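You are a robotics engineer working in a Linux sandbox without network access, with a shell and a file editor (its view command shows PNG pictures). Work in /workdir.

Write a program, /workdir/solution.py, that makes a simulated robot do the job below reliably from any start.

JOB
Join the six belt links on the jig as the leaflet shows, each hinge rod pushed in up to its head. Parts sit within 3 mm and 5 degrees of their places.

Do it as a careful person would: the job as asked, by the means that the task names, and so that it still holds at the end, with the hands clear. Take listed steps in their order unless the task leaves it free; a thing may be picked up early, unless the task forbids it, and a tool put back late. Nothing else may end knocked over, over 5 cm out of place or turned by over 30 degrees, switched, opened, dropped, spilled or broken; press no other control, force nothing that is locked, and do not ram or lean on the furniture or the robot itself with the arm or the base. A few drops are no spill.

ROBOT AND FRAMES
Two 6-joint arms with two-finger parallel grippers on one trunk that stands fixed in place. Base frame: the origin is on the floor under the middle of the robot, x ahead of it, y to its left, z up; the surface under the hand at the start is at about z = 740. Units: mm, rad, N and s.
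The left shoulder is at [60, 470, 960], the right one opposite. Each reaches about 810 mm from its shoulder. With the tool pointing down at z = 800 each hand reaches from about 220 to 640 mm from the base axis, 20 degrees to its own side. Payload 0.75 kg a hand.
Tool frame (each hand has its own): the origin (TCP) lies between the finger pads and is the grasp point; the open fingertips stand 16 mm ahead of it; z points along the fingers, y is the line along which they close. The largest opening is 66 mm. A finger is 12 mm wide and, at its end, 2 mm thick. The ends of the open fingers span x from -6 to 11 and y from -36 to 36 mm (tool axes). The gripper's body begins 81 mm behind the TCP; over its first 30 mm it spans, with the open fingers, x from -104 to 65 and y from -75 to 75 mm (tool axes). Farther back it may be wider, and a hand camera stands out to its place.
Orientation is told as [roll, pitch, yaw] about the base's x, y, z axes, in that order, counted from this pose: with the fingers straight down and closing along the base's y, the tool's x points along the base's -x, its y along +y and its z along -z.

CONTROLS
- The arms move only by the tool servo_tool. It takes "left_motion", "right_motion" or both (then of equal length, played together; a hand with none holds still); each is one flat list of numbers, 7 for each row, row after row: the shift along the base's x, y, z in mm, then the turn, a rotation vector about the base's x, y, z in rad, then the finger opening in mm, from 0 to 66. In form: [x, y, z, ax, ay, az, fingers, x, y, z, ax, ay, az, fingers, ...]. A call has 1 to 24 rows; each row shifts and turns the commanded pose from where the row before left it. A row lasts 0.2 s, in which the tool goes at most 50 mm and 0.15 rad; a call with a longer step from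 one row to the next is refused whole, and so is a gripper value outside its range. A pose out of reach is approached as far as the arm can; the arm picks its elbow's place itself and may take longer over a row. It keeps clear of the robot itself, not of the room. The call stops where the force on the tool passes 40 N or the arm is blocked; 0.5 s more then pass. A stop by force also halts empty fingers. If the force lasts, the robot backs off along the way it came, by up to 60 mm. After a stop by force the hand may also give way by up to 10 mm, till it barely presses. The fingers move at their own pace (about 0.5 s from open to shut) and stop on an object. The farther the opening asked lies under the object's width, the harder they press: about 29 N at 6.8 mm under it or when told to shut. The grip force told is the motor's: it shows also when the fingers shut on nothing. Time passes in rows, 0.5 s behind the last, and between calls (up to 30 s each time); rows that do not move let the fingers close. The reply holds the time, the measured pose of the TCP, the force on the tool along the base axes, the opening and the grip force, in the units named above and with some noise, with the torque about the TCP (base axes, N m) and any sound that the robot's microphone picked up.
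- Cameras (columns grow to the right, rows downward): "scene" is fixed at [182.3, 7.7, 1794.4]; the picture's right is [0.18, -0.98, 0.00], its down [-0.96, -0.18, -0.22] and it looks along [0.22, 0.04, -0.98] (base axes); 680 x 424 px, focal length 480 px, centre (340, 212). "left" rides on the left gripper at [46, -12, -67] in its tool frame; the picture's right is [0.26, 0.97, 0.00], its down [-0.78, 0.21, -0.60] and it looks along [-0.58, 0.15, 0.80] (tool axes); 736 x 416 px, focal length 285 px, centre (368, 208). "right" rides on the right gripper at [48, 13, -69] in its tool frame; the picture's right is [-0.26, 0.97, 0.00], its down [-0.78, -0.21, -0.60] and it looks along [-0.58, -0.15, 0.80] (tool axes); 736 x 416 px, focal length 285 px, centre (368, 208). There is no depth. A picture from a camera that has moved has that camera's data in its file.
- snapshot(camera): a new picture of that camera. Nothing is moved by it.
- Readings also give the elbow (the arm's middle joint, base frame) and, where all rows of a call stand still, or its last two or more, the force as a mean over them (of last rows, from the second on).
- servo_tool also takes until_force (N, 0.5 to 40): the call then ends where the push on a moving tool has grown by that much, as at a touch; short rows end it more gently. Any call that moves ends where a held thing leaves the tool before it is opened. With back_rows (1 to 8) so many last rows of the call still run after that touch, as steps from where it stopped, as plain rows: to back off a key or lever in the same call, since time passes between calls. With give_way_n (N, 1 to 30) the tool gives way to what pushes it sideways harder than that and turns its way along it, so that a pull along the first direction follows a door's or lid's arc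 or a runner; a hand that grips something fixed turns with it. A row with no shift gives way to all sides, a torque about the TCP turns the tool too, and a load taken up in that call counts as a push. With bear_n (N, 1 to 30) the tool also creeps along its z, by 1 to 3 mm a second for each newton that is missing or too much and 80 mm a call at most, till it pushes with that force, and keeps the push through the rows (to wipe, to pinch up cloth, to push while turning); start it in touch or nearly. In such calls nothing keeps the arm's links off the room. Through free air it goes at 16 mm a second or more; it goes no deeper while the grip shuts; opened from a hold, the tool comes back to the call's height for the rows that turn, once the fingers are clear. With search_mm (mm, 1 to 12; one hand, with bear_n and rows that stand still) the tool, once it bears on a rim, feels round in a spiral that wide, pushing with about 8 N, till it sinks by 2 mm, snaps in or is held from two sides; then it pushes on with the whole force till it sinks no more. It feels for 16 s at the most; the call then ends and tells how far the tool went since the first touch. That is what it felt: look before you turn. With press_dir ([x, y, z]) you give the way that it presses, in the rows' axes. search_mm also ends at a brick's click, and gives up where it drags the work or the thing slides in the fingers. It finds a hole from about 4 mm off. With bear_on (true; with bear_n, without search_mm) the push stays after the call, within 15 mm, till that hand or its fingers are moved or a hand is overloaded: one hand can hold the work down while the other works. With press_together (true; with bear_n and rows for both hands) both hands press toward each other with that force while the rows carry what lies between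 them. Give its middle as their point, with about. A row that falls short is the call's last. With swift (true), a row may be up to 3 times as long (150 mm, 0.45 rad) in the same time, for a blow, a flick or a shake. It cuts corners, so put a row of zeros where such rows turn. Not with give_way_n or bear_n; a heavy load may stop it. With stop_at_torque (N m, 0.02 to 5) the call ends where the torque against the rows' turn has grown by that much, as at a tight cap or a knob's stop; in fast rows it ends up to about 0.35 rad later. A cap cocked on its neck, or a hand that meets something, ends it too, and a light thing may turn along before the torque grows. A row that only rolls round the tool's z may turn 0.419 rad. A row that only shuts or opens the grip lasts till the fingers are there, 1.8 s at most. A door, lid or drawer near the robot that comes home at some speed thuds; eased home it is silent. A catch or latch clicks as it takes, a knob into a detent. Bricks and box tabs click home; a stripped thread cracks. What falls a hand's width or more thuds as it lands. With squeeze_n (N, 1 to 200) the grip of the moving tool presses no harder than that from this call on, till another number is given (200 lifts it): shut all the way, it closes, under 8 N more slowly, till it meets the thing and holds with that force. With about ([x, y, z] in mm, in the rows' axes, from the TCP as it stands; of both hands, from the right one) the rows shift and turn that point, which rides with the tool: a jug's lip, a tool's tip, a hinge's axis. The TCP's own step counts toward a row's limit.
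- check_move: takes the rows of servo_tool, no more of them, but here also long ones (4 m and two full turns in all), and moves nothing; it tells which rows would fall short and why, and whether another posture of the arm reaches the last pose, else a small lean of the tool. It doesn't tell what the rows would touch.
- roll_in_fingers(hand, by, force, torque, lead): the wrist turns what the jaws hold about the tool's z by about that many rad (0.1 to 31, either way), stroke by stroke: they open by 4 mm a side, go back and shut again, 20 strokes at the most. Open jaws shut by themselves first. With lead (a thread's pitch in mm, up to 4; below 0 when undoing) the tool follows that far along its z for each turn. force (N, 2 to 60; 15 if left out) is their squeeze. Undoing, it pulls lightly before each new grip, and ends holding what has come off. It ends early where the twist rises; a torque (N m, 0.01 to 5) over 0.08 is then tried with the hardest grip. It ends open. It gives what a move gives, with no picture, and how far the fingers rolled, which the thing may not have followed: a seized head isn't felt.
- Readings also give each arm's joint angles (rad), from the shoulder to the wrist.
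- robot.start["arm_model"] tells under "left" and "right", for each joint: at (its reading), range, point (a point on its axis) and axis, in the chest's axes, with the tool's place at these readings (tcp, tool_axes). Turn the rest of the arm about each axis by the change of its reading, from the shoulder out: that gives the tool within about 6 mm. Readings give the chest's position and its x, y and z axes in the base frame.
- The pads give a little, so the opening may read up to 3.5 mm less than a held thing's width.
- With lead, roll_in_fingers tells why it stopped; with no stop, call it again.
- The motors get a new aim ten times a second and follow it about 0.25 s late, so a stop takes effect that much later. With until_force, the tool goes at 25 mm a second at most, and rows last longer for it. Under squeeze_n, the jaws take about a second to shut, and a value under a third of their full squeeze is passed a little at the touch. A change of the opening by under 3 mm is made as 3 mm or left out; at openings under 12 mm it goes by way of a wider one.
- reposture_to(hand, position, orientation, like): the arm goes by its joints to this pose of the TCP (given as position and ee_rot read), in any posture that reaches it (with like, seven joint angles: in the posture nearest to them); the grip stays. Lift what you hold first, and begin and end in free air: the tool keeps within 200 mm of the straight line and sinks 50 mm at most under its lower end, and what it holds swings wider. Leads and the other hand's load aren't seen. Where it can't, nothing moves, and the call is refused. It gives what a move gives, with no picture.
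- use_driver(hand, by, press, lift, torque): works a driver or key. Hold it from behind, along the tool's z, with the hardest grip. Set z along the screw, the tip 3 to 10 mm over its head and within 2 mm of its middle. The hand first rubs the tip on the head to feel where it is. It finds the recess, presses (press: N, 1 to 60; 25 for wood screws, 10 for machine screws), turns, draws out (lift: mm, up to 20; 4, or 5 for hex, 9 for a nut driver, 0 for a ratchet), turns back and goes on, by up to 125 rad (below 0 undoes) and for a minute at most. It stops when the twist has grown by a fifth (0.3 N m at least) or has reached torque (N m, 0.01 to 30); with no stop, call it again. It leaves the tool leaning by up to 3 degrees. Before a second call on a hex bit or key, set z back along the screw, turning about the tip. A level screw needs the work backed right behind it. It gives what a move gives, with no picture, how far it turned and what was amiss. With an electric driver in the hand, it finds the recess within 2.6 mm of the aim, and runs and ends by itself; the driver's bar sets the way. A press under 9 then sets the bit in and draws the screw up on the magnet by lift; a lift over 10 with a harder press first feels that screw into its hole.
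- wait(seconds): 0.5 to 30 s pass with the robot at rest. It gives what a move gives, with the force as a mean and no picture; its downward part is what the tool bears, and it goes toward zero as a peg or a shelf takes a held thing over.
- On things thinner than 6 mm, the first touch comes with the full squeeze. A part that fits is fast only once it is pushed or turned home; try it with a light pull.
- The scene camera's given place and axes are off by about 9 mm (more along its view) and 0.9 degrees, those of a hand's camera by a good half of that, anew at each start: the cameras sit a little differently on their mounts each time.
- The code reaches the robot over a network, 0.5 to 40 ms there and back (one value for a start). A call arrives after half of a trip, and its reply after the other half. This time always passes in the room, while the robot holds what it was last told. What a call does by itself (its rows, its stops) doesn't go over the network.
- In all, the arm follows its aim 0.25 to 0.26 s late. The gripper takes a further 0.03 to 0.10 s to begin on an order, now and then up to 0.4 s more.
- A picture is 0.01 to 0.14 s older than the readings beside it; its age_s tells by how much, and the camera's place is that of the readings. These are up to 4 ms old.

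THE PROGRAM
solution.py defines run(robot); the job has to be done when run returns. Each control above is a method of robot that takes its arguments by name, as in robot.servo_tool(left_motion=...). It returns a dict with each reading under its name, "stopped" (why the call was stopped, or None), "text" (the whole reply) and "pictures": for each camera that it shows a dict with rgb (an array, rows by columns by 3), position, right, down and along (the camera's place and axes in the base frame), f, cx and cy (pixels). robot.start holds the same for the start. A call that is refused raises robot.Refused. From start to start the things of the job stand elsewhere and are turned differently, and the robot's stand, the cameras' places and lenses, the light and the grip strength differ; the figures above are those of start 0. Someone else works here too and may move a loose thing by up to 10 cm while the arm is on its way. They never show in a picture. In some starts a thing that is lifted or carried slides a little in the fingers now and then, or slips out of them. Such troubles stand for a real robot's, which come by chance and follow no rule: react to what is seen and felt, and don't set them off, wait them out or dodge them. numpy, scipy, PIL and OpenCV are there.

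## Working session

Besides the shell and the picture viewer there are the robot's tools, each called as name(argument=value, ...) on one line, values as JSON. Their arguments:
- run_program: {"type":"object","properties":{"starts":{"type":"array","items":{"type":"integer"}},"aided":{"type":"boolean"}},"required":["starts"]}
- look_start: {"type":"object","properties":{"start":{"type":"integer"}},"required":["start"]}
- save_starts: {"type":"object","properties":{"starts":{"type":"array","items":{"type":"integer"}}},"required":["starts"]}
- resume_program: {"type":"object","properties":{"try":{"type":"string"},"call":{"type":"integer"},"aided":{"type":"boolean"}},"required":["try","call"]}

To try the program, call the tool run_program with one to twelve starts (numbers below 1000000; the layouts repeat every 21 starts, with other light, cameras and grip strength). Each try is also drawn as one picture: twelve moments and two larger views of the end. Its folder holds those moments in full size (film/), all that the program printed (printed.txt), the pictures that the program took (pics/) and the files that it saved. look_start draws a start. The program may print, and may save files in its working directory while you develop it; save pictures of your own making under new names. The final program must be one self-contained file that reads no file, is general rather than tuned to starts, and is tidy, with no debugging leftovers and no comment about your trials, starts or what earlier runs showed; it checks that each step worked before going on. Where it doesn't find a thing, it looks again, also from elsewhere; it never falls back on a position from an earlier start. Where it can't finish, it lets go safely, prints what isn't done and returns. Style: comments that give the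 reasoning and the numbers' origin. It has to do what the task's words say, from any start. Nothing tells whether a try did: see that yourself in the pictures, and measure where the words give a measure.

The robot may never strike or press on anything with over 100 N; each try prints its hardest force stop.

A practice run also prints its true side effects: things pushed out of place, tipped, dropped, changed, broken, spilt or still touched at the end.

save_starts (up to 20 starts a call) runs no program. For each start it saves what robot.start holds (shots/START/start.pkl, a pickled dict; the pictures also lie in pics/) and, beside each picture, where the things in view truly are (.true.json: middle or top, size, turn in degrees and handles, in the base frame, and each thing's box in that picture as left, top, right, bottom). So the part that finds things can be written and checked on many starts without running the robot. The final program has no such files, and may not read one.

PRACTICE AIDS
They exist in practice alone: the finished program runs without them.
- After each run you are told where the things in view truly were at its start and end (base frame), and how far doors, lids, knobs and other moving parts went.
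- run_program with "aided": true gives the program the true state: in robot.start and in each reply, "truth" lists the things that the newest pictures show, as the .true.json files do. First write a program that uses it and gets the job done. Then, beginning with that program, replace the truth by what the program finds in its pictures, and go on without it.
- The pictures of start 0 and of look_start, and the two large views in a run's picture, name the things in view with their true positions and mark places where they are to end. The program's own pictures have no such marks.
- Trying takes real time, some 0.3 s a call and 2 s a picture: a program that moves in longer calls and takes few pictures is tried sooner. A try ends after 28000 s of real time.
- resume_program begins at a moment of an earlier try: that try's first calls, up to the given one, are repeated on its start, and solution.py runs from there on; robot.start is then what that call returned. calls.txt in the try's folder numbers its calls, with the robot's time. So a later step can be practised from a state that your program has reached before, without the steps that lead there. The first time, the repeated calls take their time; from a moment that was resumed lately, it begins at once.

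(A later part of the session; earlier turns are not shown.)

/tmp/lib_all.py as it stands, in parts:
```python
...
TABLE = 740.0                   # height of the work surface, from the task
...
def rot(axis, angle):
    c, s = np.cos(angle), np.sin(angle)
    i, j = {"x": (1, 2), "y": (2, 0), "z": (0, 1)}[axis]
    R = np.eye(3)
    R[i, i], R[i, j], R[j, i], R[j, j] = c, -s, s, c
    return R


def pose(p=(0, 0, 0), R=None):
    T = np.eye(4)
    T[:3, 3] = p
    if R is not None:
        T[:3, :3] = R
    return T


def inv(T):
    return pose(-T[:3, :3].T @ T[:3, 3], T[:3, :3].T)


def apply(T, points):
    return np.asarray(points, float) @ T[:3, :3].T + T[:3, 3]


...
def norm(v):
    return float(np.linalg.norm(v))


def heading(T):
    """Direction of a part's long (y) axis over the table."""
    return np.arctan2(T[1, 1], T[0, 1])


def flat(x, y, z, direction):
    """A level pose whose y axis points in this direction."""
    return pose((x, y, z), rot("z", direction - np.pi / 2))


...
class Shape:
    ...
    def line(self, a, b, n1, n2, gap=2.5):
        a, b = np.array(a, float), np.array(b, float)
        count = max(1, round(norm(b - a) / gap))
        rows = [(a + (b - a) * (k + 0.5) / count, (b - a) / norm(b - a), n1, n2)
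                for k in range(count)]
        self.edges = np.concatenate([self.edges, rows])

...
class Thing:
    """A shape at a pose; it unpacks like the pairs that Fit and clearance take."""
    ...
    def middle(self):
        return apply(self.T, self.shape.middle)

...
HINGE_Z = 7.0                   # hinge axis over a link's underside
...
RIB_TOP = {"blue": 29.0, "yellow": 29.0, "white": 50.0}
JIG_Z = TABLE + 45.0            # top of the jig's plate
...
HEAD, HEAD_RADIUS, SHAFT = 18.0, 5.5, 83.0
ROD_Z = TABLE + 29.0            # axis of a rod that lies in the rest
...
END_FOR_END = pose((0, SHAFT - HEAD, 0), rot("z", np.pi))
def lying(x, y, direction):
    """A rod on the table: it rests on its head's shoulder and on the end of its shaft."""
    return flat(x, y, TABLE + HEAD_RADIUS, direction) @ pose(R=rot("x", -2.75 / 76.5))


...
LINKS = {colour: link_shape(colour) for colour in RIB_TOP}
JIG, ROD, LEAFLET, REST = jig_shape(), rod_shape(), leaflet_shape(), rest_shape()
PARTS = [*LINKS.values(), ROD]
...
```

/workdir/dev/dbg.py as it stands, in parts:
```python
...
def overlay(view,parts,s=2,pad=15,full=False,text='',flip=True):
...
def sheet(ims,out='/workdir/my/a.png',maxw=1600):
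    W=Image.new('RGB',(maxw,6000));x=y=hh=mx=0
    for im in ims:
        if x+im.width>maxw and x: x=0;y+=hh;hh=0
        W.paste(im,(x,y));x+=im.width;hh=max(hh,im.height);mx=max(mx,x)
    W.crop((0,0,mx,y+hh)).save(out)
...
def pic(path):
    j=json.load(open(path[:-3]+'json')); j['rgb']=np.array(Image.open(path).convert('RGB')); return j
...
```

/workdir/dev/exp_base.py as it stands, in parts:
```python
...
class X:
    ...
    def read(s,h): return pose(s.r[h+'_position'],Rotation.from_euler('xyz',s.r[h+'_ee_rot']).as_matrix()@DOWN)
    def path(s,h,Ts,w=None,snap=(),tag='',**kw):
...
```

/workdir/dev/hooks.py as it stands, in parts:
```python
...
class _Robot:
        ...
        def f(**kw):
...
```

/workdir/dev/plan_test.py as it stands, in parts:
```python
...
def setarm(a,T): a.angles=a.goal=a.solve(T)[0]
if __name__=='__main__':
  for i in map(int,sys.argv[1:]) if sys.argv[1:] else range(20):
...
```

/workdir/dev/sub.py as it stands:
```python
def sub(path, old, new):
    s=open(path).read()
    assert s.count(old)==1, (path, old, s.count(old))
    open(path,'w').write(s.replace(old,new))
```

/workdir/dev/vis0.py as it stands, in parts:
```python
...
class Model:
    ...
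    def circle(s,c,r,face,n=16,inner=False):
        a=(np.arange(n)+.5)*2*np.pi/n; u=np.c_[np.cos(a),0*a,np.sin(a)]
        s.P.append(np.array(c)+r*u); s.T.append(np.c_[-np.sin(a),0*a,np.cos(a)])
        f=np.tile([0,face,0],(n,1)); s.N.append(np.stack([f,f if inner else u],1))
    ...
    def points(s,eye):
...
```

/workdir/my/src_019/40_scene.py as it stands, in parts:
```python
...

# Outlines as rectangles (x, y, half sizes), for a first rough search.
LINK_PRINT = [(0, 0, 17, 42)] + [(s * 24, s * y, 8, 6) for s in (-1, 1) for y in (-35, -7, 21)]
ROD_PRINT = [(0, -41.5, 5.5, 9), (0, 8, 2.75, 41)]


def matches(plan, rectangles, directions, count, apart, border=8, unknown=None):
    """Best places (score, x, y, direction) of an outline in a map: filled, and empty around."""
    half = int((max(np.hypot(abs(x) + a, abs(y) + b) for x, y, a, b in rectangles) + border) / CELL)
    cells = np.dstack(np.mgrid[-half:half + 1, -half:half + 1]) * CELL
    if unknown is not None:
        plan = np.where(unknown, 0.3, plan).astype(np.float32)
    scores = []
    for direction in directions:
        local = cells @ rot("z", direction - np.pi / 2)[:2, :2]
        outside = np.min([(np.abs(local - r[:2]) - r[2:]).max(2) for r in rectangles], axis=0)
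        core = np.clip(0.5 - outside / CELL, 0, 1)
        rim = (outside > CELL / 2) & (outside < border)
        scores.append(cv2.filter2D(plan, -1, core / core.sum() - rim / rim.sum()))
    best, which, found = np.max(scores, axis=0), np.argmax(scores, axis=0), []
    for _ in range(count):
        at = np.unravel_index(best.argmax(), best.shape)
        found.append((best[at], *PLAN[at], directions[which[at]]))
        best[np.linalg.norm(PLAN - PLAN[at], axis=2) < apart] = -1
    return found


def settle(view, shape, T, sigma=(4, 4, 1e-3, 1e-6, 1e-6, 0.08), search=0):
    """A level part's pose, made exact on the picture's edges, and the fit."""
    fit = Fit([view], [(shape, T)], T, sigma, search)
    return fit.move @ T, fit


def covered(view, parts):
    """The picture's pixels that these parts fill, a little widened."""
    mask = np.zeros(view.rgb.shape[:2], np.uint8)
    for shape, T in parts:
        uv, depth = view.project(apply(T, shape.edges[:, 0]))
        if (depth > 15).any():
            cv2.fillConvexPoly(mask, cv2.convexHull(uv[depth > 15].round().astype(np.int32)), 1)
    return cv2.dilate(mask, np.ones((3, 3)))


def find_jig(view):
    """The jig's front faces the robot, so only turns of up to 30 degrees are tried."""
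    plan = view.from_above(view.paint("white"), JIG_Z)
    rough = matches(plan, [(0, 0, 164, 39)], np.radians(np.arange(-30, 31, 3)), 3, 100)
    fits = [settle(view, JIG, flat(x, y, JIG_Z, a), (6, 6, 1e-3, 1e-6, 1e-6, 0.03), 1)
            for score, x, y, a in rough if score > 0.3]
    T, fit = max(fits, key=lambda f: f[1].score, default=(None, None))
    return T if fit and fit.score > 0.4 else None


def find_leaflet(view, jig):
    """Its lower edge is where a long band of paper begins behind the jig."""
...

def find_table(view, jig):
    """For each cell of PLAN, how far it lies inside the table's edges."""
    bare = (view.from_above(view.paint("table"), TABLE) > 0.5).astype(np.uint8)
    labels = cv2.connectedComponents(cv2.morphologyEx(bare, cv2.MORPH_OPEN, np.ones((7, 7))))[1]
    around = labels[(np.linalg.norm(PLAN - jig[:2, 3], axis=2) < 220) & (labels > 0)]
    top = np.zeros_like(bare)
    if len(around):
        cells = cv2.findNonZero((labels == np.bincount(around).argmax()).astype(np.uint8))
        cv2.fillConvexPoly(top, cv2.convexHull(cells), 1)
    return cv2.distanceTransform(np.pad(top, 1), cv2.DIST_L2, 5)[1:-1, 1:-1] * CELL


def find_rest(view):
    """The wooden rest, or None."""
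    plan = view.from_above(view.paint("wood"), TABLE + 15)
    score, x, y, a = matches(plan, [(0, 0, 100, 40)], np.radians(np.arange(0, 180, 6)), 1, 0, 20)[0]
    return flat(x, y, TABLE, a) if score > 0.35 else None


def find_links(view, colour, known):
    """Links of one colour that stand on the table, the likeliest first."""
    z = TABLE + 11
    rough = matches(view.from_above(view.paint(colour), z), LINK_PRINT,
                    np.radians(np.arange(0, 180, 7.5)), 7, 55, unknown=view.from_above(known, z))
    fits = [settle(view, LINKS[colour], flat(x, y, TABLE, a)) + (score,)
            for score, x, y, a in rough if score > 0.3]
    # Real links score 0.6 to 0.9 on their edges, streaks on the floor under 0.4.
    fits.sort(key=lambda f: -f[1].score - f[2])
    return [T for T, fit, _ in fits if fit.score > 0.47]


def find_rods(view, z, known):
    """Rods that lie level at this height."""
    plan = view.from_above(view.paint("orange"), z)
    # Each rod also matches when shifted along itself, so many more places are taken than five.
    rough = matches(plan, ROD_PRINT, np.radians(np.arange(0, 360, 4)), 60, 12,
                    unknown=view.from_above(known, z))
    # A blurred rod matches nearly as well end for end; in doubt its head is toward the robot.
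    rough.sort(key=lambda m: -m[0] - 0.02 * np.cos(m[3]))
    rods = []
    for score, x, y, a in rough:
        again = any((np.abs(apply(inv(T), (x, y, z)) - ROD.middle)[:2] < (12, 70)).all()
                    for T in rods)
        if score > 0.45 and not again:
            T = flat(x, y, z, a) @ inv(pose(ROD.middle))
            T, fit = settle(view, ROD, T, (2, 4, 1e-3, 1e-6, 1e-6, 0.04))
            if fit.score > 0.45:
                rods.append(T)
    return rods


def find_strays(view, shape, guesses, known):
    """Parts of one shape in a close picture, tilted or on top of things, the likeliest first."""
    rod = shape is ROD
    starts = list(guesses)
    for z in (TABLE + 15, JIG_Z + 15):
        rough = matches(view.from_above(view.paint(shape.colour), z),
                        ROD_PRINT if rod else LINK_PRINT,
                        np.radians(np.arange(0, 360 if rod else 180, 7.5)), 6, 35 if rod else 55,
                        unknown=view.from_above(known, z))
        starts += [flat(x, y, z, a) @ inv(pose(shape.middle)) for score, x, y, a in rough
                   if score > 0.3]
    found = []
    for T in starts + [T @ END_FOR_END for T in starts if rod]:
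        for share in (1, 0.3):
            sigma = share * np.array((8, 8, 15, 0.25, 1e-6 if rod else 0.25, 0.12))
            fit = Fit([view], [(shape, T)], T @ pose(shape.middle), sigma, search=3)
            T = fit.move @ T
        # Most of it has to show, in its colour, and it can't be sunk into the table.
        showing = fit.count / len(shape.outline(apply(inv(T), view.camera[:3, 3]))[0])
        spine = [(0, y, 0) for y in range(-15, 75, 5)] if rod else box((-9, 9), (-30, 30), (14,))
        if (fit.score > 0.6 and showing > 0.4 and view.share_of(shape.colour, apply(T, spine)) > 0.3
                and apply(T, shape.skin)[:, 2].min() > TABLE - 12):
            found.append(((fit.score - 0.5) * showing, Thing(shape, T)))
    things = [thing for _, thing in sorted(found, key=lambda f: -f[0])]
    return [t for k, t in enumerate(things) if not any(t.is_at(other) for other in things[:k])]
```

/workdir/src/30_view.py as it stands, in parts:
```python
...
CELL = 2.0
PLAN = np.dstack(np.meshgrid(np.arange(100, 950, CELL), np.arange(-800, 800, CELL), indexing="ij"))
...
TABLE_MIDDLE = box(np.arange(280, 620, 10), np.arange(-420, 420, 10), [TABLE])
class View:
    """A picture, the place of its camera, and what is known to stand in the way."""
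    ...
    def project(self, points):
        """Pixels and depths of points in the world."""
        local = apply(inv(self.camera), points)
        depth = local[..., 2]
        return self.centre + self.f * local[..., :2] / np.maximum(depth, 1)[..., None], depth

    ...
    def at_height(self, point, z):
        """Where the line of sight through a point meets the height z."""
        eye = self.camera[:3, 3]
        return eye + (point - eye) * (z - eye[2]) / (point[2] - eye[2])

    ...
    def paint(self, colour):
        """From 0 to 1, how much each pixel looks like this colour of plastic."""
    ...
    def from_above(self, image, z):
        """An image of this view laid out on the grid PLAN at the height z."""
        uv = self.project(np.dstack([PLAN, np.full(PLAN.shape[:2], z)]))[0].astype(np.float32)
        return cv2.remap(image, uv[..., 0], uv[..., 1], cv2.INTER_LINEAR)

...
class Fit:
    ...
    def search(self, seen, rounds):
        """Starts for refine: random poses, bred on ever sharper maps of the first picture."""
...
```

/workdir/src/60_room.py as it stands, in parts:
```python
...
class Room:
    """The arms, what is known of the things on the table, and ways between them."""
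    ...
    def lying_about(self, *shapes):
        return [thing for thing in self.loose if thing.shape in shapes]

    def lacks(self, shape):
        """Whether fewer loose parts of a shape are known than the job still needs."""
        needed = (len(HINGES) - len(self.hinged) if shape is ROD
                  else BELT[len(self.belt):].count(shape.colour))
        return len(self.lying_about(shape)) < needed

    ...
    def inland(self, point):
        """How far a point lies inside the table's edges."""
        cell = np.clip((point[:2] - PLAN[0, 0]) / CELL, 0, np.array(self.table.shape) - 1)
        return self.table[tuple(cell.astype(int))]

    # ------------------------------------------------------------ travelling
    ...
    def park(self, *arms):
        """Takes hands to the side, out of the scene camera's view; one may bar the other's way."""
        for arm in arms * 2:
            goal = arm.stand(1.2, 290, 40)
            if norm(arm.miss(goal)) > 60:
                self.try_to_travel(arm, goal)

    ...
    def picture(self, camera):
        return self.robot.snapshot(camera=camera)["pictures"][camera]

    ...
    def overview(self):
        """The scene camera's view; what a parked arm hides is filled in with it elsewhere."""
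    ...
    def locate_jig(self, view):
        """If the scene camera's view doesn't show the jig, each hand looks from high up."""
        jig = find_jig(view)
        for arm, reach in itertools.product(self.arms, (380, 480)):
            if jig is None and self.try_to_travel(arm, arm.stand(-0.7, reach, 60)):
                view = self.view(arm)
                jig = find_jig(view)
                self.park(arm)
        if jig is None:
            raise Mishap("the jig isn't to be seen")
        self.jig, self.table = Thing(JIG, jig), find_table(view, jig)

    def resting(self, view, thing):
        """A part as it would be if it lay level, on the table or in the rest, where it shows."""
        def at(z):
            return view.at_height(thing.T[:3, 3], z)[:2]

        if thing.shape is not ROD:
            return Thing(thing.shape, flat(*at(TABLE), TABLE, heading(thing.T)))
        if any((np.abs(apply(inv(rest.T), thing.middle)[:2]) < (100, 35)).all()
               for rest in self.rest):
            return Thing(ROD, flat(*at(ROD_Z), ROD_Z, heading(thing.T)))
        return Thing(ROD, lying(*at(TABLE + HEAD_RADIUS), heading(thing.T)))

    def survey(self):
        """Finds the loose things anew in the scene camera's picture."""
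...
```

View /workdir/my/a.png

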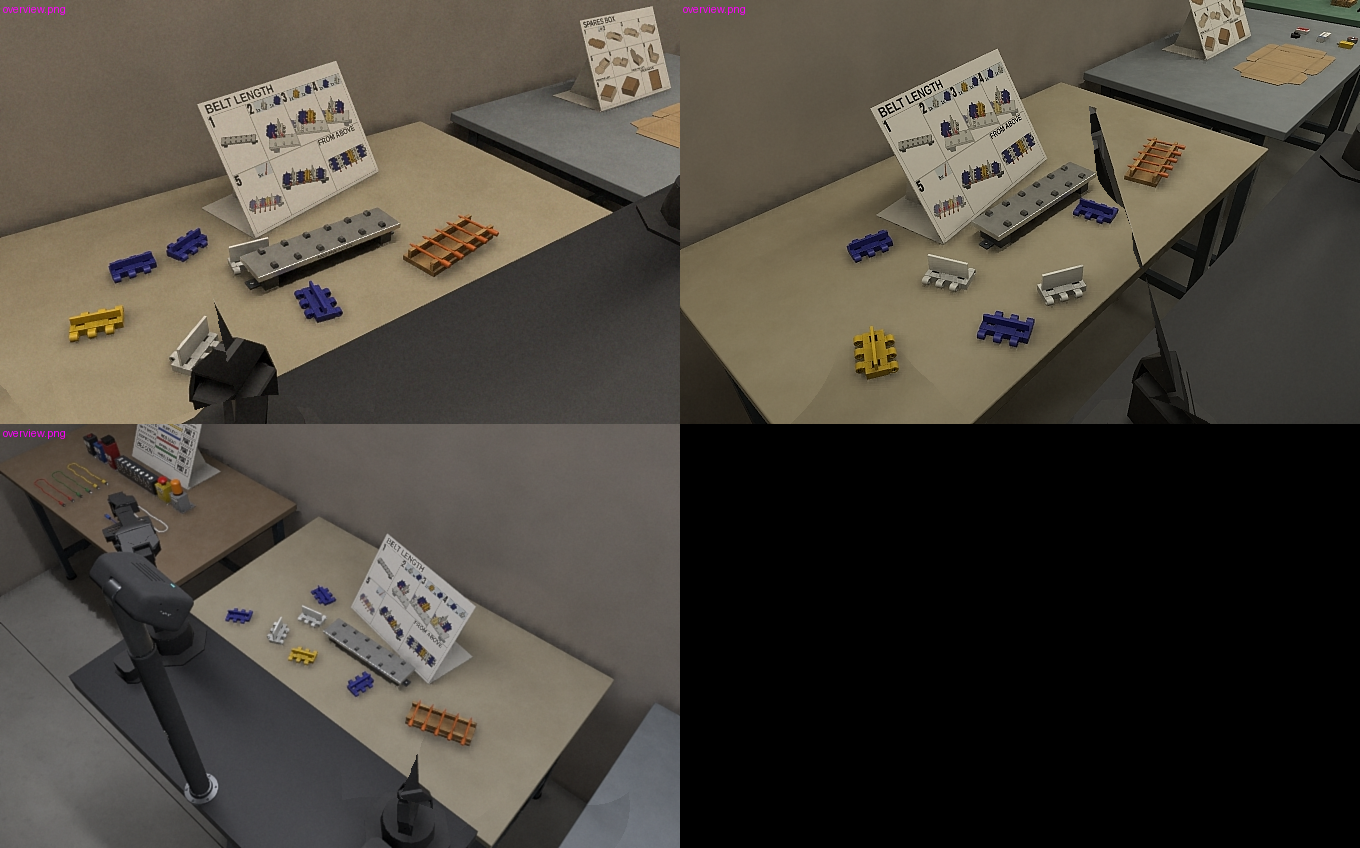

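```bash
cd /workdir && for s in 1014 1034 1058; do cp runs/023_start$s/pics/$(ls runs/023_start$s/pics | grep scene.json | tail -1) my/ov$s.json; cp runs/024_start$s/overview.png my/ov$s.png; done
python - <<'E'
L=[l for l in open('my/parked.txt').read().split('\n') if not any(f'start{s}/' in l for s in (1014,1034,1058))]
L=['my/ov1014.png','my/ov1034.png','my/ov1058.png']+L
open('my/parked.txt','w').write('\n'.join(L)); print(len(L))
import sys; sys.path.insert(0,'dev')
from sub import sub
sub('src/40_scene.py','''# Outlines as rectangles (x, y, half sizes), for a first rough search.
LINK_PRINT = [(0, 0, 17, 42)] + [(s * 24, s * y, 8, 6) for s in (-1, 1) for y in (-35, -7, 21)]
ROD_PRINT = [(0, -41.5, 5.5, 9), (0, 8, 2.75, 41)]


def matches(plan, rectangles, directions, count, apart, border=8, unknown=None):
    """Best places (score, x, y, direction) of an outline in a map: filled, and empty around."""
    half = int((max(np.hypot(abs(x) + a, abs(y) + b) for x, y, a, b in rectangles) + border) / CELL)
    cells = np.dstack(np.mgrid[-half:half + 1, -half:half + 1]) * CELL
    if unknown is not None:
        plan = np.where(unknown, 0.3, plan).astype(np.float32)
    scores = []
    for direction in directions:
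        local = cells @ rot("z", direction - np.pi / 2)[:2, :2]
        outside = np.min([(np.abs(local - r[:2]) - r[2:]).max(2) for r in rectangles], axis=0)
        core = np.clip(0.5 - outside / CELL, 0, 1)
''','''def footprint(shape):
    """A part as level rectangles about its middle: x, y, z and two half sizes each."""
    if shape is ROD:
        return [(0, -41.5, 0, 5.5, 9), (0, 8, 0, 2.75, 41)]
    body = [(0, 0, 17, 42)] + [(s * 24, s * y, 8, 6) for s in (-1, 1) for y in (-35, -7, 21)]
    return ([(x, y, z, a, b) for x, y, a, b in body for z in (-3, 5)]
            + [(0, 0, z, 2.5, 40) for z in np.arange(RIB_TOP[shape.colour] - HINGE_Z, 7, -3)])


def matches(view, colour, z, rectangles, directions, count, apart, border=8, known=None):
    """Best places (score, x, y, direction) of a coloured outline: filled, and empty around."""
    plan = view.from_above(view.paint(colour), z)
    if known is not None:       # what is behind known things may or may not have the colour
        plan = np.where(view.from_above(known, z), 0.3, plan).astype(np.float32)
    # What stands higher shows farther from the camera, by so much in the picture's middle.
    slant = view.camera[:2, 2] / max(-view.camera[2, 2], 0.5)
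    half = int(max(np.hypot(abs(x) + a, abs(y) + b) + abs(h) * norm(slant) + border
                   for x, y, h, a, b in rectangles) / CELL)
    cells = np.dstack(np.mgrid[-half:half + 1, -half:half + 1]) * CELL
    scores = []
    for direction in directions:
        R = rot("z", direction - np.pi / 2)[:2, :2]
        outside = np.min([(np.abs((cells - h * slant) @ R - (x, y)) - (a, b)).max(2)
                          for x, y, h, a, b in rectangles], axis=0)
        core = np.clip(0.5 - outside / CELL, 0, 1)
''')
sub('src/40_scene.py','''def find_jig(view):
    """The jig's front faces the robot, so only turns of up to 30 degrees are tried."""
    plan = view.from_above(view.paint("white"), JIG_Z)
    rough = matches(plan, [(0, 0, 164, 39)], np.radians(np.arange(-30, 31, 3)), 3, 100)
    fits = [settle(view, JIG, flat(x, y, JIG_Z, a), (6, 6, 1e-3, 1e-6, 1e-6, 0.03), 1)
            for score, x, y, a in rough if score > 0.3]
    T, fit = max(fits, key=lambda f: f[1].score, default=(None, None))
    return T if fit and fit.score > 0.4 else None
''','''def cell_of(points):
    """The index into PLAN of points over the table."""
    cell = (np.asarray(points)[..., :2] - PLAN[0, 0]) / CELL
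    return tuple(np.clip(cell, 0, np.array(PLAN.shape[:2]) - 1).astype(int).T)


def find_table(view):
    """For each cell of PLAN, how far it lies inside the table's edges."""
    bare = (view.from_above(view.paint("table"), TABLE) > 0.5).astype(np.uint8)
    labels = cv2.connectedComponents(cv2.morphologyEx(bare, cv2.MORPH_OPEN, np.ones((7, 7))))[1]
    # Things on the table may cut it into patches; all of some size in its middle belong to it.
    patches = np.flatnonzero(np.bincount(labels[cell_of(TABLE_MIDDLE)]) > 0.05 * len(TABLE_MIDDLE))
    top = (np.isin(labels, patches) & (labels > 0)).astype(np.uint8)
    if top.any():
        cv2.fillConvexPoly(top, cv2.convexHull(cv2.findNonZero(top)), 1)
    return cv2.distanceTransform(np.pad(top, 1), cv2.DIST_L2, 5)[1:-1, 1:-1] * CELL


def find_jig(view, table):
    """The jig's front faces the robot, so only turns of up to 15 degrees are tried."""
    rough = matches(view, "white", JIG_Z, [(0, 0, 0, 164, 39)], np.radians(np.arange(-15, 16, 3)),
                    20, 100)
    # The jig scores over 0.6 on its colour and its edges, the leaflet about 0.5 on both.
    best = (1.1, None)
    for score, x, y, a in [m for m in rough if m[0] > 0.4 and table[cell_of(m[1:3])] > 60][:3]:
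        T, fit = settle(view, JIG, flat(x, y, JIG_Z, a), (6, 6, 1e-3, 1e-6, 1e-6, 0.03), 1)
        best = (score + fit.score, T) if score + fit.score > best[0] else best
    return best[1]
''')
s=open('src/40_scene.py').read()
a=s.index('def find_table(view, jig):'); b=s.index('def find_rest')
open('src/40_scene.py','w').write(s[:a]+s[b:])
sub('src/40_scene.py','''    plan = view.from_above(view.paint("wood"), TABLE + 15)
    score, x, y, a = matches(plan, [(0, 0, 100, 40)], np.radians(np.arange(0, 180, 6)), 1, 0, 20)[0]
''','''    [(score, x, y, a)] = matches(view, "wood", TABLE + 15, [(0, 0, h, 100, 40) for h in (-10, 10)],
                                 np.radians(np.arange(0, 180, 6)), 1, 0, 20)
''')
sub('src/40_scene.py','''    z = TABLE + 11
    rough = matches(view.from_above(view.paint(colour), z), LINK_PRINT,
                    np.radians(np.arange(0, 180, 7.5)), 7, 55, unknown=view.from_above(known, z))
''','''    rough = matches(view, colour, TABLE + HINGE_Z, footprint(LINKS[colour]),
                    np.radians(np.arange(0, 180, 7.5)), 7, 55, known=known)
''')
sub('src/40_scene.py','''    plan = view.from_above(view.paint("orange"), z)
''','')
sub('src/40_scene.py','''    rough = matches(plan, ROD_PRINT, np.radians(np.arange(0, 360, 4)), 60, 12,
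                    unknown=view.from_above(known, z))
''','''    rough = matches(view, "orange", z, footprint(ROD), np.radians(np.arange(0, 360, 4)), 60, 12,
                    known=known)
''')
sub('src/40_scene.py','''        rough = matches(view.from_above(view.paint(shape.colour), z),
                        ROD_PRINT if rod else LINK_PRINT,
                        np.radians(np.arange(0, 360 if rod else 180, 7.5)), 6, 35 if rod else 55,
                        unknown=view.from_above(known, z))
''','''        rough = matches(view, shape.colour, z, footprint(shape),
                        np.radians(np.arange(0, 360 if rod else 180, 7.5)), 6, 35 if rod else 55,
                        known=known)
''')
sub('src/60_room.py','''        cell = np.clip((point[:2] - PLAN[0, 0]) / CELL, 0, np.array(self.table.shape) - 1)
        return self.table[tuple(cell.astype(int))]
''','''        return self.table[cell_of(point)]
''')
sub('src/60_room.py','''        jig = find_jig(view)
        for arm, reach''','''        self.table = find_table(view)
        jig = find_jig(view, self.table)
        for arm, reach''')
sub('src/60_room.py','''                jig = find_jig(view)
                self.park(arm)''','''                self.table = np.maximum(self.table, find_table(view))
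                jig = find_jig(view, self.table)
                self.park(arm)''')
sub('src/60_room.py','''        self.jig, self.table = Thing(JIG, jig), find_table(view, jig)
''','''        self.jig = Thing(JIG, jig)
''')
E
cat > dev/survey_test.py <<'E'
import sys,os,re; sys.path.insert(0,'dev')
from dbg import *
def truth(s):
    T=json.load(open(f'shots/{s if os.path.exists(f"shots/{s}") else s%21 if s%21<20 else 1007}/pics/000_scene.true.json'))['things']
    return [(t['name'].split()[0].replace('hinge','orange'),np.array(t['centre'][:2]),t['yaw']) for t in T if 'link' in t['name'] or 'hinge' in t['name']]
def do(path):
    view=View(pic(path)); table=find_table(view)
    jig=find_jig(view,table)
    if jig is None: return view,[], 'NO JIG', None
    room=Room.__new__(Room); room.jig=Thing(JIG,jig); room.table=table; room.leaflet=[];room.rest=[];room.belt=[];room.hinged={};room.spotted=[];room.ghosts=[];room.arms=[]
    room.overview=lambda:View(pic(path))
    room.survey()
    txt=' '.join(f'{c[0]}{len(room.lying_about(s))}' for c,s in [*LINKS.items(),('r',ROD)])+f' leaflet{len(room.leaflet)} rest{len(room.rest)} table {(room.table>0).sum()*4/1e6:.2f}'
    s=int(re.search(r'(?:start|ov)(\d+)',path)[1]); tr=truth(s)
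    ds=[]
    for t in room.loose:
        c=[x for x in tr if x[0]==t.shape.colour]
        if c:
            x=min(c,key=lambda x:norm(x[1]-t.middle[:2])); ds.append((t,x[1]-t.middle[:2],np.degrees(heading(t.T))-x[2]-90))
    m=np.median([d[1] for d in ds],0)
    for t,d,a in ds:
        a=(a+90)%180-90
        if norm(d-m)>14 or abs(a)>7: txt+=f' BAD {t.shape.colour}{t.middle[:2].round()} {(d-m).round()} {a:.0f}'
    return view,room.things(),txt+f' shift {m.round()}',room
if __name__=='__main__':
    ims=[]; L=open('my/parked.txt').read().split('\n')
    if sys.argv[1:]: L=[p for p in L if any(re.search(rf'(start|ov){s}\b',p) for s in sys.argv[1:])]
    for p in L:
        view,things,txt,room=do(p); print(p.split('/')[1],txt,flush=True)
        im=overlay(view,[tuple(t) for t in things if len(t.shape.edges)] or [(JIG,pose())],s=1,full=True,text=p.split('/')[1]+' '+txt,flip=False); d=ImageDraw.Draw(im)
        if room:
            c=cv2.findContours((room.table>0).astype('u1'),cv2.RETR_EXTERNAL,cv2.CHAIN_APPROX_SIMPLE)[0]
            if c:
                P=PLAN[c[0][:,0,1],c[0][:,0,0]]; uv=view.project(np.c_[P,np.full(len(P),TABLE)])[0]; d.line([tuple(x) for x in uv]+[tuple(uv[0])],fill='yellow')
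            for t in room.rest:
                uv=view.project(apply(t.T,[(-100,-40,15),(100,-40,15),(100,40,15),(-100,40,15),(-100,-40,15)]))[0]; d.line([tuple(x) for x in uv],fill='blue')
        ims.append(im)
    sheet(ims[:6],maxw=1400)
E
time python dev/survey_test.py
```

```text
44
ov1014.png b3 y1 w1 r5 leaflet1 rest1 table 0.83 shift [-8. 13.]
ov1034.png b3 y1 w2 r5 leaflet1 rest1 table 0.80 BAD orange[ 524. -327.] [-28. -10.] -89 BAD orange[ 507. -256.] [-29.  -2.] 89 shift [1. 1.]
ov1058.png b3 y1 w2 r5 leaflet1 rest1 table 0.90 BAD blue[317. 413.] [-1. 15.] -0 BAD orange[ 395. -289.] [  5. -42.] -0 BAD orange[ 433. -402.] [  4. -43.] 0 BAD orange[ 420. -364.] [  5. -42.] -1 BAD orange[ 407. -326.] [  5. -42.] -1 shift [ 5. 42.]
023_start1050 b3 y1 w2 r4 leaflet1 rest1 table 0.81 BAD orange[ 423. -290.] [-19.  32.] -89 BAD orange[ 442. -213.] [-18.  33.] 88 BAD orange[ 416. -211.] [ 8. 30.] -2 shift [ -9. -12.]
023_start1043 b3 y1 w2 r5 leaflet1 rest1 table 0.90 shift [-3.  1.]
023_start1038 b3 y1 w2 r5 leaflet1 rest1 table 0.90 shift [-8. 10.]
023_start1035 b3 y1 w2 r5 leaflet1 rest1 table 0.94 BAD white[557. 261.] [-4.  0.] 7 shift [ -7. -18.]
023_start1024 b3 y1 w2 r5 leaflet1 rest1 table 0.90 shift [ 2. 16.]
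023_start1003 b3 y1 w2 r5 leaflet1 rest1 table 0.88 shift [-10.  16.]
023_start1001 b3 y1 w2 r5 leaflet1 rest1 table 0.82 shift [14. -4.]
019_start52 b3 y1 w2 r5 leaflet1 rest1 table 0.82 shift [-10. -10.]
019_start47 b3 y1 w2 r5 leaflet1 rest1 table 0.78 BAD orange[ 488. -317.] [-7. 30.] -2 BAD orange[ 497. -355.] [-6. 30.] -2 shift [  8. -10.]
019_start38 b3 y1 w2 r5 leaflet1 rest1 table 0.92 BAD orange[ 468. -258.] [  6. -39.] -1 BAD orange[ 470. -298.] [  6. -39.] -1 BAD orange[ 463. -177.] [  5. -40.] -1 BAD orange[ 465. -217.] [  5. -40.] -1 shift [ 5. 21.]
019_start30 b3 y1 w2 r5 leaflet1 rest1 table 0.85 BAD orange[365.  21.] [-20.  34.] -0 BAD orange[403. -49.] [-20.  34.] -1 BAD orange[384. -14.] [-21.  34.] -0 BAD orange[423. -83.] [-21.  34.] -0 shift [ -1. -30.]
019_start28 b3 y1 w2 r5 leaflet1 rest1 table 0.90 BAD orange[ 411. -362.] [-26.  33.] -1 shift [  6. -23.]
019_start27 b3 y1 w2 r5 leaflet1 rest1 table 0.91 shift [26. 21.]
019_start25 b3 y1 w2 r5 leaflet1 rest1 table 0.86 BAD orange[ 363. -166.] [ 22. -31.] 0 BAD orange[ 340. -133.] [ 22. -31.] -1 BAD orange[ 409. -234.] [ 21. -29.] -1 BAD orange[ 386. -200.] [ 21. -30.] -1 shift [-21.  22.]
019_start24 b3 y1 w2 r5 leaflet1 rest1 table 0.86 shift [-28.   7.]
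019_start23 b3 y1 w2 r5 leaflet1 rest1 table 0.79 shift [-17.  14.]
019_start22 b3 y1 w2 r5 leaflet1 rest1 table 0.91 shift [-5. -9.]
019_start21 b3 y1 w2 r5 leaflet1 rest1 table 0.89 BAD orange[ 355. -339.] [-12. -43.] 1 BAD orange[ 381. -222.] [-10. -42.] -0 BAD orange[ 364. -300.] [-12. -42.] 1 BAD orange[ 371. -261.] [-10. -43.] 0 shift [35. 33.]
019_start20 b3 y1 w2 r5 leaflet1 rest1 table 0.79 BAD orange[ 372. -375.] [ 9. 36.] 1 shift [-24.  -9.]
017_start8 b3 y1 w2 r5 leaflet1 rest1 table 0.78 shift [-3. 12.]
017_start6 b3 y1 w2 r5 leaflet1 rest1 table 0.89 BAD orange[331. -71.] [  6. -37.] 0 BAD orange[ 336. -110.] [  6. -37.] -1 BAD orange[ 349. -191.] [  6. -35.] -0 BAD orange[ 342. -151.] [  6. -36.] 1 shift [ 8. 24.]
017_start37 b3 y1 w2 r5 leaflet1 rest1 table 0.90 shift [-4.  8.]
017_start31 b3 y1 w2 r5 leaflet1 rest1 table 0.79 shift [ -8. -19.]
017_start26 b3 y1 w2 r5 leaflet1 rest1 table 0.79 shift [14.  7.]
017_start18 b3 y1 w2 r5 leaflet1 rest1 table 0.88 shift [-18.   6.]
017_start17 b3 y1 w2 r5 leaflet1 rest1 table 0.92 shift [ 4. -4.]
017_start15 b3 y1 w2 r5 leaflet1 rest1 table 0.84 BAD orange[ 483. -313.] [-7. 37.] 2 shift [  5. -18.]
017_start14 b3 y1 w2 r5 leaflet1 rest1 table 0.87 BAD orange[ 465. -238.] [ 4. 38.] -1 BAD orange[ 480. -159.] [ 5. 38.] -0 BAD orange[ 472. -198.] [ 4. 38.] -0 BAD orange[ 457. -277.] [ 4. 38.] -0 shift [  7. -26.]
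017_start13 b3 y1 w2 r5 leaflet1 rest1 table 0.81 shift [ 4. 12.]
017_start12 b3 y1 w2 r5 leaflet1 rest1 table 0.88 shift [ 14. -24.]
017_start11 b3 y1 w2 r5 leaflet1 rest1 table 0.83 shift [39. 13.]
014_start7 b3 y1 w2 r5 leaflet1 rest1 table 0.82 shift [-15. -11.]
014_start5 b3 y1 w2 r5 leaflet1 rest1 table 0.83 shift [ -2. -20.]
014_start2 b3 y1 w2 r5 leaflet1 rest1 table 0.78 shift [-20.  15.]
014_start19 b3 y1 w2 r5 leaflet1 rest1 table 0.90 shift [17. -5.]
014_start10 b3 y1 w2 r5 leaflet1 rest1 table 0.81 shift [-8. 12.]
014_start1 b3 y1 w2 r5 leaflet1 rest1 table 0.92 shift [ 33. -14.]
012_start9 b3 y1 w2 r5 leaflet1 rest1 table 0.80 shift [24.  3.]
012_start3 b3 y1 w2 r5 leaflet1 rest1 table 0.74 shift [8. 1.]
012_start16 b3 y1 w2 r5 leaflet1 rest1 table 0.88 shift [14.  9.]
012_start0 b3 y1 w2 r5 leaflet1 rest1 table 0.93 shift [-15.  10.]
real	3m59.974s
user	3m46.990s
sys	0m12.350s
```

```bash
cd /workdir && python - <<'E'
import sys; sys.path.insert(0,'dev')
from sub import sub
s=open('src/40_scene.py').read()
a=s.index('def find_rest'); b=s.index('def find_strays')
s=s[:a]+'''def find_rest(view, table):
    """The wooden rest, or None."""
    rough = matches(view, "wood", TABLE + 15, [(0, 0, h, 100, 40) for h in (-10, 10)],
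                    np.radians(np.arange(0, 180, 4)), table > 0, border=20)
    score, x, y, a = next(rough)
    return flat(x, y, TABLE, a) if score > 0.35 else None


def find_links(view, shape, table, known):
    """Links of one colour that stand on the table, the likeliest first."""
    rough = matches(view, shape.colour, TABLE + HINGE_Z, footprint(shape),
                    np.radians(np.arange(0, 180, 7.5)), table > 0, 55, known=known)
    fits = [settle(view, shape, flat(x, y, TABLE, a)) + (score,)
            for score, x, y, a in itertools.islice(rough, 7) if score > 0.3]
    # Real links score 0.6 to 0.9 on their edges, streaks on the floor under 0.4.
    fits.sort(key=lambda f: -f[1].score - f[2])
    return [T for T, fit, _ in fits if fit.score > 0.47]


def find_rods(view, colour, z, directions, where, known):
    """Rods that lie level at this height, the likeliest first."""
    # Each rod also matches when shifted along itself, so many more places are taken than five.
    rough = itertools.islice(matches(view, colour, z, footprint(ROD), directions, where, 12,
                                     known=known), 50)
    rods = []
    # A blurred rod matches nearly as well end for end; in doubt its head is toward the robot.
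    for score, x, y, a in sorted(rough, key=lambda m: -m[0] - 0.02 * np.cos(m[3])):
        again = any((np.abs(apply(inv(T), (x, y, z)) - ROD.middle)[:2] < (12, 70)).all()
                    for T in rods)
        if score > 0.35 and not again:
            T = flat(x, y, z, a) @ inv(pose(ROD.middle))
            T, fit = settle(view, ROD, T, (2, 4, 1e-3, 1e-6, 1e-6, 0.04))
            print('   rod',colour,round(score,2),round(fit.score,2),x,y) if VERB else 0
            if score + fit.score > 1:
                rods.append(T)
    return rods
VERB=False

'''+s[b:]
open('src/40_scene.py','w').write(s)
sub('src/40_scene.py','''def matches(view, colour, z, rectangles, directions, count, apart, border=8, known=None):
    """Best places (score, x, y, direction) of a coloured outline: filled, and empty around."""
''','''def matches(view, colour, z, rectangles, directions, where, apart=0, border=8, known=None):
    """Places (score, x, y, direction) of a coloured outline on these cells, the best first."""
''')
sub('src/40_scene.py','''    best, which, found = np.max(scores, axis=0), np.argmax(scores, axis=0), []
    for _ in range(count):
        at = np.unravel_index(best.argmax(), best.shape)
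        found.append((best[at], *PLAN[at], directions[which[at]]))
        best[np.linalg.norm(PLAN - PLAN[at], axis=2) < apart] = -1
    return found
''','''    best, which = np.where(where, np.max(scores, axis=0), -1), np.argmax(scores, axis=0)
    while True:
        at = np.unravel_index(best.argmax(), best.shape)
        yield best[at], *PLAN[at], directions[which[at]]
        cv2.circle(best, (int(at[1]), int(at[0])), int(apart / CELL), -1, cv2.FILLED)
''')
sub('src/40_scene.py','''                    20, 100)
''','''                    table > 60, 100)
''')
sub('src/40_scene.py','''    for score, x, y, a in [m for m in rough if m[0] > 0.4 and table[cell_of(m[1:3])] > 60][:3]:
''','''    for score, x, y, a in itertools.islice(rough, 3):
''')
sub('src/30_view.py','''                "wood":''','''                "thin orange": [(red - 0.11) / 0.12],       # a far shaft, blurred into the table
                "wood":''')
s=open('src/60_room.py').read()
a=s.index('    def resting(')
s=s[:a]+'''    def in_rest(self, points):
        """Which points lie over the rods' rest."""
        return np.any([(np.abs((points[..., :2] - rest.T[:2, 3]) @ rest.T[:2, :2]) < (110, 45)).all(-1)
                       for rest in self.rest], axis=0)

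    def resting(self, view, thing):
        """A part as it would be if it lay level, on the table or in the rest, where it shows."""
        def at(z):
            return view.at_height(thing.T[:3, 3], z)[:2]

        if thing.shape is not ROD:
            return Thing(thing.shape, flat(*at(TABLE), TABLE, heading(thing.T)))
        if self.in_rest(thing.middle):
            return Thing(ROD, flat(*at(ROD_Z), ROD_Z, heading(thing.T)))
        return Thing(ROD, lying(*at(TABLE + HEAD_RADIUS), heading(thing.T)))

    def note_obstacles(self, view):
        leaflet, rest = find_leaflet(view, self.jig.T), find_rest(view, self.table)
        self.leaflet = self.leaflet if leaflet is None else [Thing(LEAFLET, leaflet)]
        self.rest = self.rest if rest is None else [Thing(REST, rest)]

    def level_parts(self, view, shape, known):
        """Parts of one shape that lie level on the table or in the rest, the likeliest first."""
        if shape is not ROD:
            return [Thing(shape, T) for T in find_links(view, shape, self.table, known)]
        rods = []
        for rest in self.rest:
            across = heading(rest.T) + np.add.outer((0, np.pi), np.radians(range(-15, 16, 3))).ravel()
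            rods = find_rods(view, "orange", ROD_Z, across, self.in_rest(PLAN), known)
        # The rods in the rest all point the same way; the surest of them tells which.
        rods = [T if T[:3, 1] @ rods[0][:3, 1] > 0 else T @ END_FOR_END for T in rods]
        rods += [lying(*T[:2, 3], heading(T)) for T in find_rods(
            view, "thin orange", TABLE + 4, np.radians(range(0, 360, 4)), self.table > 0,
            known | covered(view, self.rest))]
        return [Thing(ROD, T) for T in rods]

    def survey(self):
        """Finds the loose things anew in the scene camera's picture."""
        view = self.overview()
        if self.jig is None:
            self.locate_jig(view)
        self.note_obstacles(view)
        view.screens = [self.jig] + self.belt
        known = covered(view, [self.jig] + self.leaflet + self.belt + list(self.hinged.values()))
        self.loose = list(self.spotted)
        for shape in filter(self.lacks, PARTS):
            for thing in self.level_parts(view, shape, known):
                if self.lacks(shape) and not any(map(thing.is_at, self.spotted + self.ghosts)):
                    self.loose.append(thing)
'''
open('src/60_room.py','w').write(s)
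sub('src/40_scene.py','''        uv, depth = view.project(apply(T, shape.edges[:, 0]))
''','''        uv, depth = view.project(apply(T, shape.edges[:, 0] if len(shape.edges) else shape.skin))
''')
sub('dev/survey_test.py','''    ds=[]
    for t in room.loose:
        c=[x for x in tr if x[0]==t.shape.colour]
        if c:
            x=min(c,key=lambda x:norm(x[1]-t.middle[:2])); ds.append((t,x[1]-t.middle[:2],np.degrees(heading(t.T))-x[2]-90))
    m=np.median([d[1] for d in ds],0)
''','''    m=np.zeros(2)
    for L in (room.lying_about(*LINKS.values()),room.loose):
      ds=[]
      for t in L:
        c=[x for x in tr if x[0]==t.shape.colour]
        if c:
            x=min(c,key=lambda x:norm(x[1]-t.middle[:2]-m)); ds.append((t,x[1]-t.middle[:2],np.degrees(heading(t.T))-x[2]-90))
      m=np.median([d[1] for d in ds],0)
    R=[x for x in tr if x[0]=='orange']; mid=np.mean([x[1] for x in R],0)
    for r in room.rest: txt+=f' rest {(mid-m-r.T[:2,3])@r.T[:2,:2]//1} {(np.degrees(heading(r.T))-R[0][2])%180-90:.0f}'
    if any(np.cos(heading(t.T))<0 for t in room.lying_about(ROD)): txt+=' FLIPPED'
''')
E
time python dev/survey_test.py
```

```text
ov1014.png b3 y1 w1 r5 leaflet1 rest1 table 0.83 rest [  1. -10.] -1 shift [-8. 13.]
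ov1034.png b3 y1 w2 r5 leaflet1 rest1 table 0.80 rest [-5. -9.] -2 shift [1. 1.]
ov1058.png b3 y1 w2 r5 leaflet1 rest1 table 0.90 rest [  1. -10.] 2 BAD blue[317. 413.] [ 4. 15.] -0 shift [-1. 42.]
023_start1050 b3 y1 w2 r5 leaflet1 rest1 table 0.81 rest [-9.  6.] 1 shift [ -9. -16.]
023_start1043 b3 y1 w2 r5 leaflet1 rest1 table 0.90 rest [-6.  3.] -1 shift [-3.  1.]
023_start1038 b3 y1 w2 r4 leaflet1 rest1 table 0.90 rest [ 0. -9.] 0 shift [-8. 10.]
023_start1035 b3 y1 w2 r5 leaflet1 rest1 table 0.94 rest [-4. -6.] 3 BAD white[557. 261.] [-4.  0.] 7 shift [ -7. -18.]
023_start1024 b3 y1 w2 r5 leaflet1 rest1 table 0.90 rest [-2.  9.] 1 shift [ 2. 16.]
023_start1003 b3 y1 w2 r5 leaflet1 rest1 table 0.88 rest [-1.  9.] 1 shift [-10.  16.]
023_start1001 b3 y1 w2 r5 leaflet1 rest1 table 0.82 rest [-2. 11.] 3 shift [14. -4.]
019_start52 b3 y1 w2 r5 leaflet1 rest1 table 0.82 rest [ 0. -8.] 0 shift [-10. -10.]
019_start47 b3 y1 w2 r5 leaflet1 rest1 table 0.78 rest [ 5. -9.] -2 shift [ 10. -13.]
019_start38 b3 y1 w2 r5 leaflet1 rest1 table 0.92 rest [ 1. -4.] 0 shift [ 5. 22.]
019_start30 b3 y1 w2 r5 leaflet1 rest1 table 0.85 rest [  1. -10.] 0 shift [ -1. -31.]
019_start28 b3 y1 w2 r5 leaflet1 rest1 table 0.90 rest [ 0. -9.] 0 shift [  6. -23.]
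019_start27 b3 y1 w2 r5 leaflet1 rest1 table 0.91 rest [ 1. -4.] -1 shift [26. 21.]
019_start25 b3 y1 w2 r5 leaflet1 rest1 table 0.86 rest [ 1. -9.] 2 shift [-22.  23.]
019_start24 b3 y1 w2 r5 leaflet1 rest1 table 0.86 rest [ 1. -8.] -1 shift [-28.   7.]
019_start23 b3 y1 w2 r5 leaflet1 rest1 table 0.79 rest [-1.  4.] 0 shift [-17.  14.]
019_start22 b3 y1 w2 r5 leaflet1 rest1 table 0.91 rest [-2.  8.] 0 shift [-5. -9.]
019_start21 b3 y1 w2 r5 leaflet1 rest1 table 0.89 rest [-4.  8.] 1 shift [35. 33.]
019_start20 b3 y1 w2 r5 leaflet1 rest1 table 0.79 rest [-5.  9.] 0 shift [-24.  -9.]
017_start8 b3 y1 w2 r5 leaflet1 rest1 table 0.78 rest [ 5. -5.] -2 shift [-3. 12.]
017_start6 b3 y1 w2 r5 leaflet1 rest1 table 0.89 rest [ 2. -8.] -1 shift [ 8. 26.]
017_start37 b3 y1 w2 r5 leaflet1 rest1 table 0.90 rest [-2.  3.] -3 shift [-4.  9.]
017_start31 b3 y1 w2 r5 leaflet1 rest1 table 0.79 rest [-1. -6.] 0 shift [ -8. -19.]
017_start26 b3 y1 w2 r5 leaflet1 rest1 table 0.79 rest [ 2. -6.] -2 shift [14.  7.]
017_start18 b3 y1 w2 r5 leaflet1 rest1 table 0.88 rest [4. 6.] 0 shift [-18.   6.]
017_start17 b3 y1 w2 r5 leaflet1 rest1 table 0.92 rest [-5. -7.] 0 shift [ 4. -4.]
017_start15 b3 y1 w2 r5 leaflet1 rest1 table 0.84 rest [ 3. -9.] 2 shift [  5. -18.]
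017_start14 b3 y1 w2 r5 leaflet1 rest1 table 0.87 rest [-2.  6.] -1 shift [  5. -28.]
017_start13 b3 y1 w2 r5 leaflet1 rest1 table 0.81 rest [-2.  5.] 0 shift [ 4. 12.]
017_start12 b3 y1 w2 r5 leaflet1 rest1 table 0.88 rest [-2.  7.] -1 shift [ 14. -24.]
017_start11 b3 y1 w2 r5 leaflet1 rest1 table 0.83 rest [ 0. -9.] 0 shift [39. 13.]
014_start7 b3 y1 w2 r5 leaflet1 rest1 table 0.82 rest [  2. -10.] 0 shift [-15. -11.]
014_start5 b3 y1 w2 r5 leaflet1 rest1 table 0.83 rest [ 2. -9.] -2 shift [ -2. -20.]
014_start2 b3 y1 w2 r5 leaflet1 rest1 table 0.78 rest [0. 3.] 0 shift [-20.  15.]
014_start19 b3 y1 w2 r5 leaflet1 rest1 table 0.90 rest [  0. -16.] 3 shift [17. -5.]
014_start10 b3 y1 w2 r5 leaflet1 rest1 table 0.81 rest [ 3. -3.] 0 shift [-8. 12.]
014_start1 b3 y1 w2 r5 leaflet1 rest1 table 0.92 rest [-1.  4.] 0 shift [ 33. -14.]
012_start9 b3 y1 w2 r5 leaflet1 rest1 table 0.80 rest [ 4. -9.] 0 shift [24.  3.]
012_start3 b3 y1 w2 r5 leaflet1 rest1 table 0.74 rest [  4. -14.] -1 shift [8. 1.]
012_start16 b3 y1 w2 r5 leaflet1 rest1 table 0.88 rest [-3. 11.] 1 shift [14.  9.]
012_start0 b3 y1 w2 r5 leaflet1 rest1 table 0.93 rest [5. 7.] 1 shift [-15.  10.]
real	3m57.573s
user	3m44.464s
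sys	0m12.150s
```

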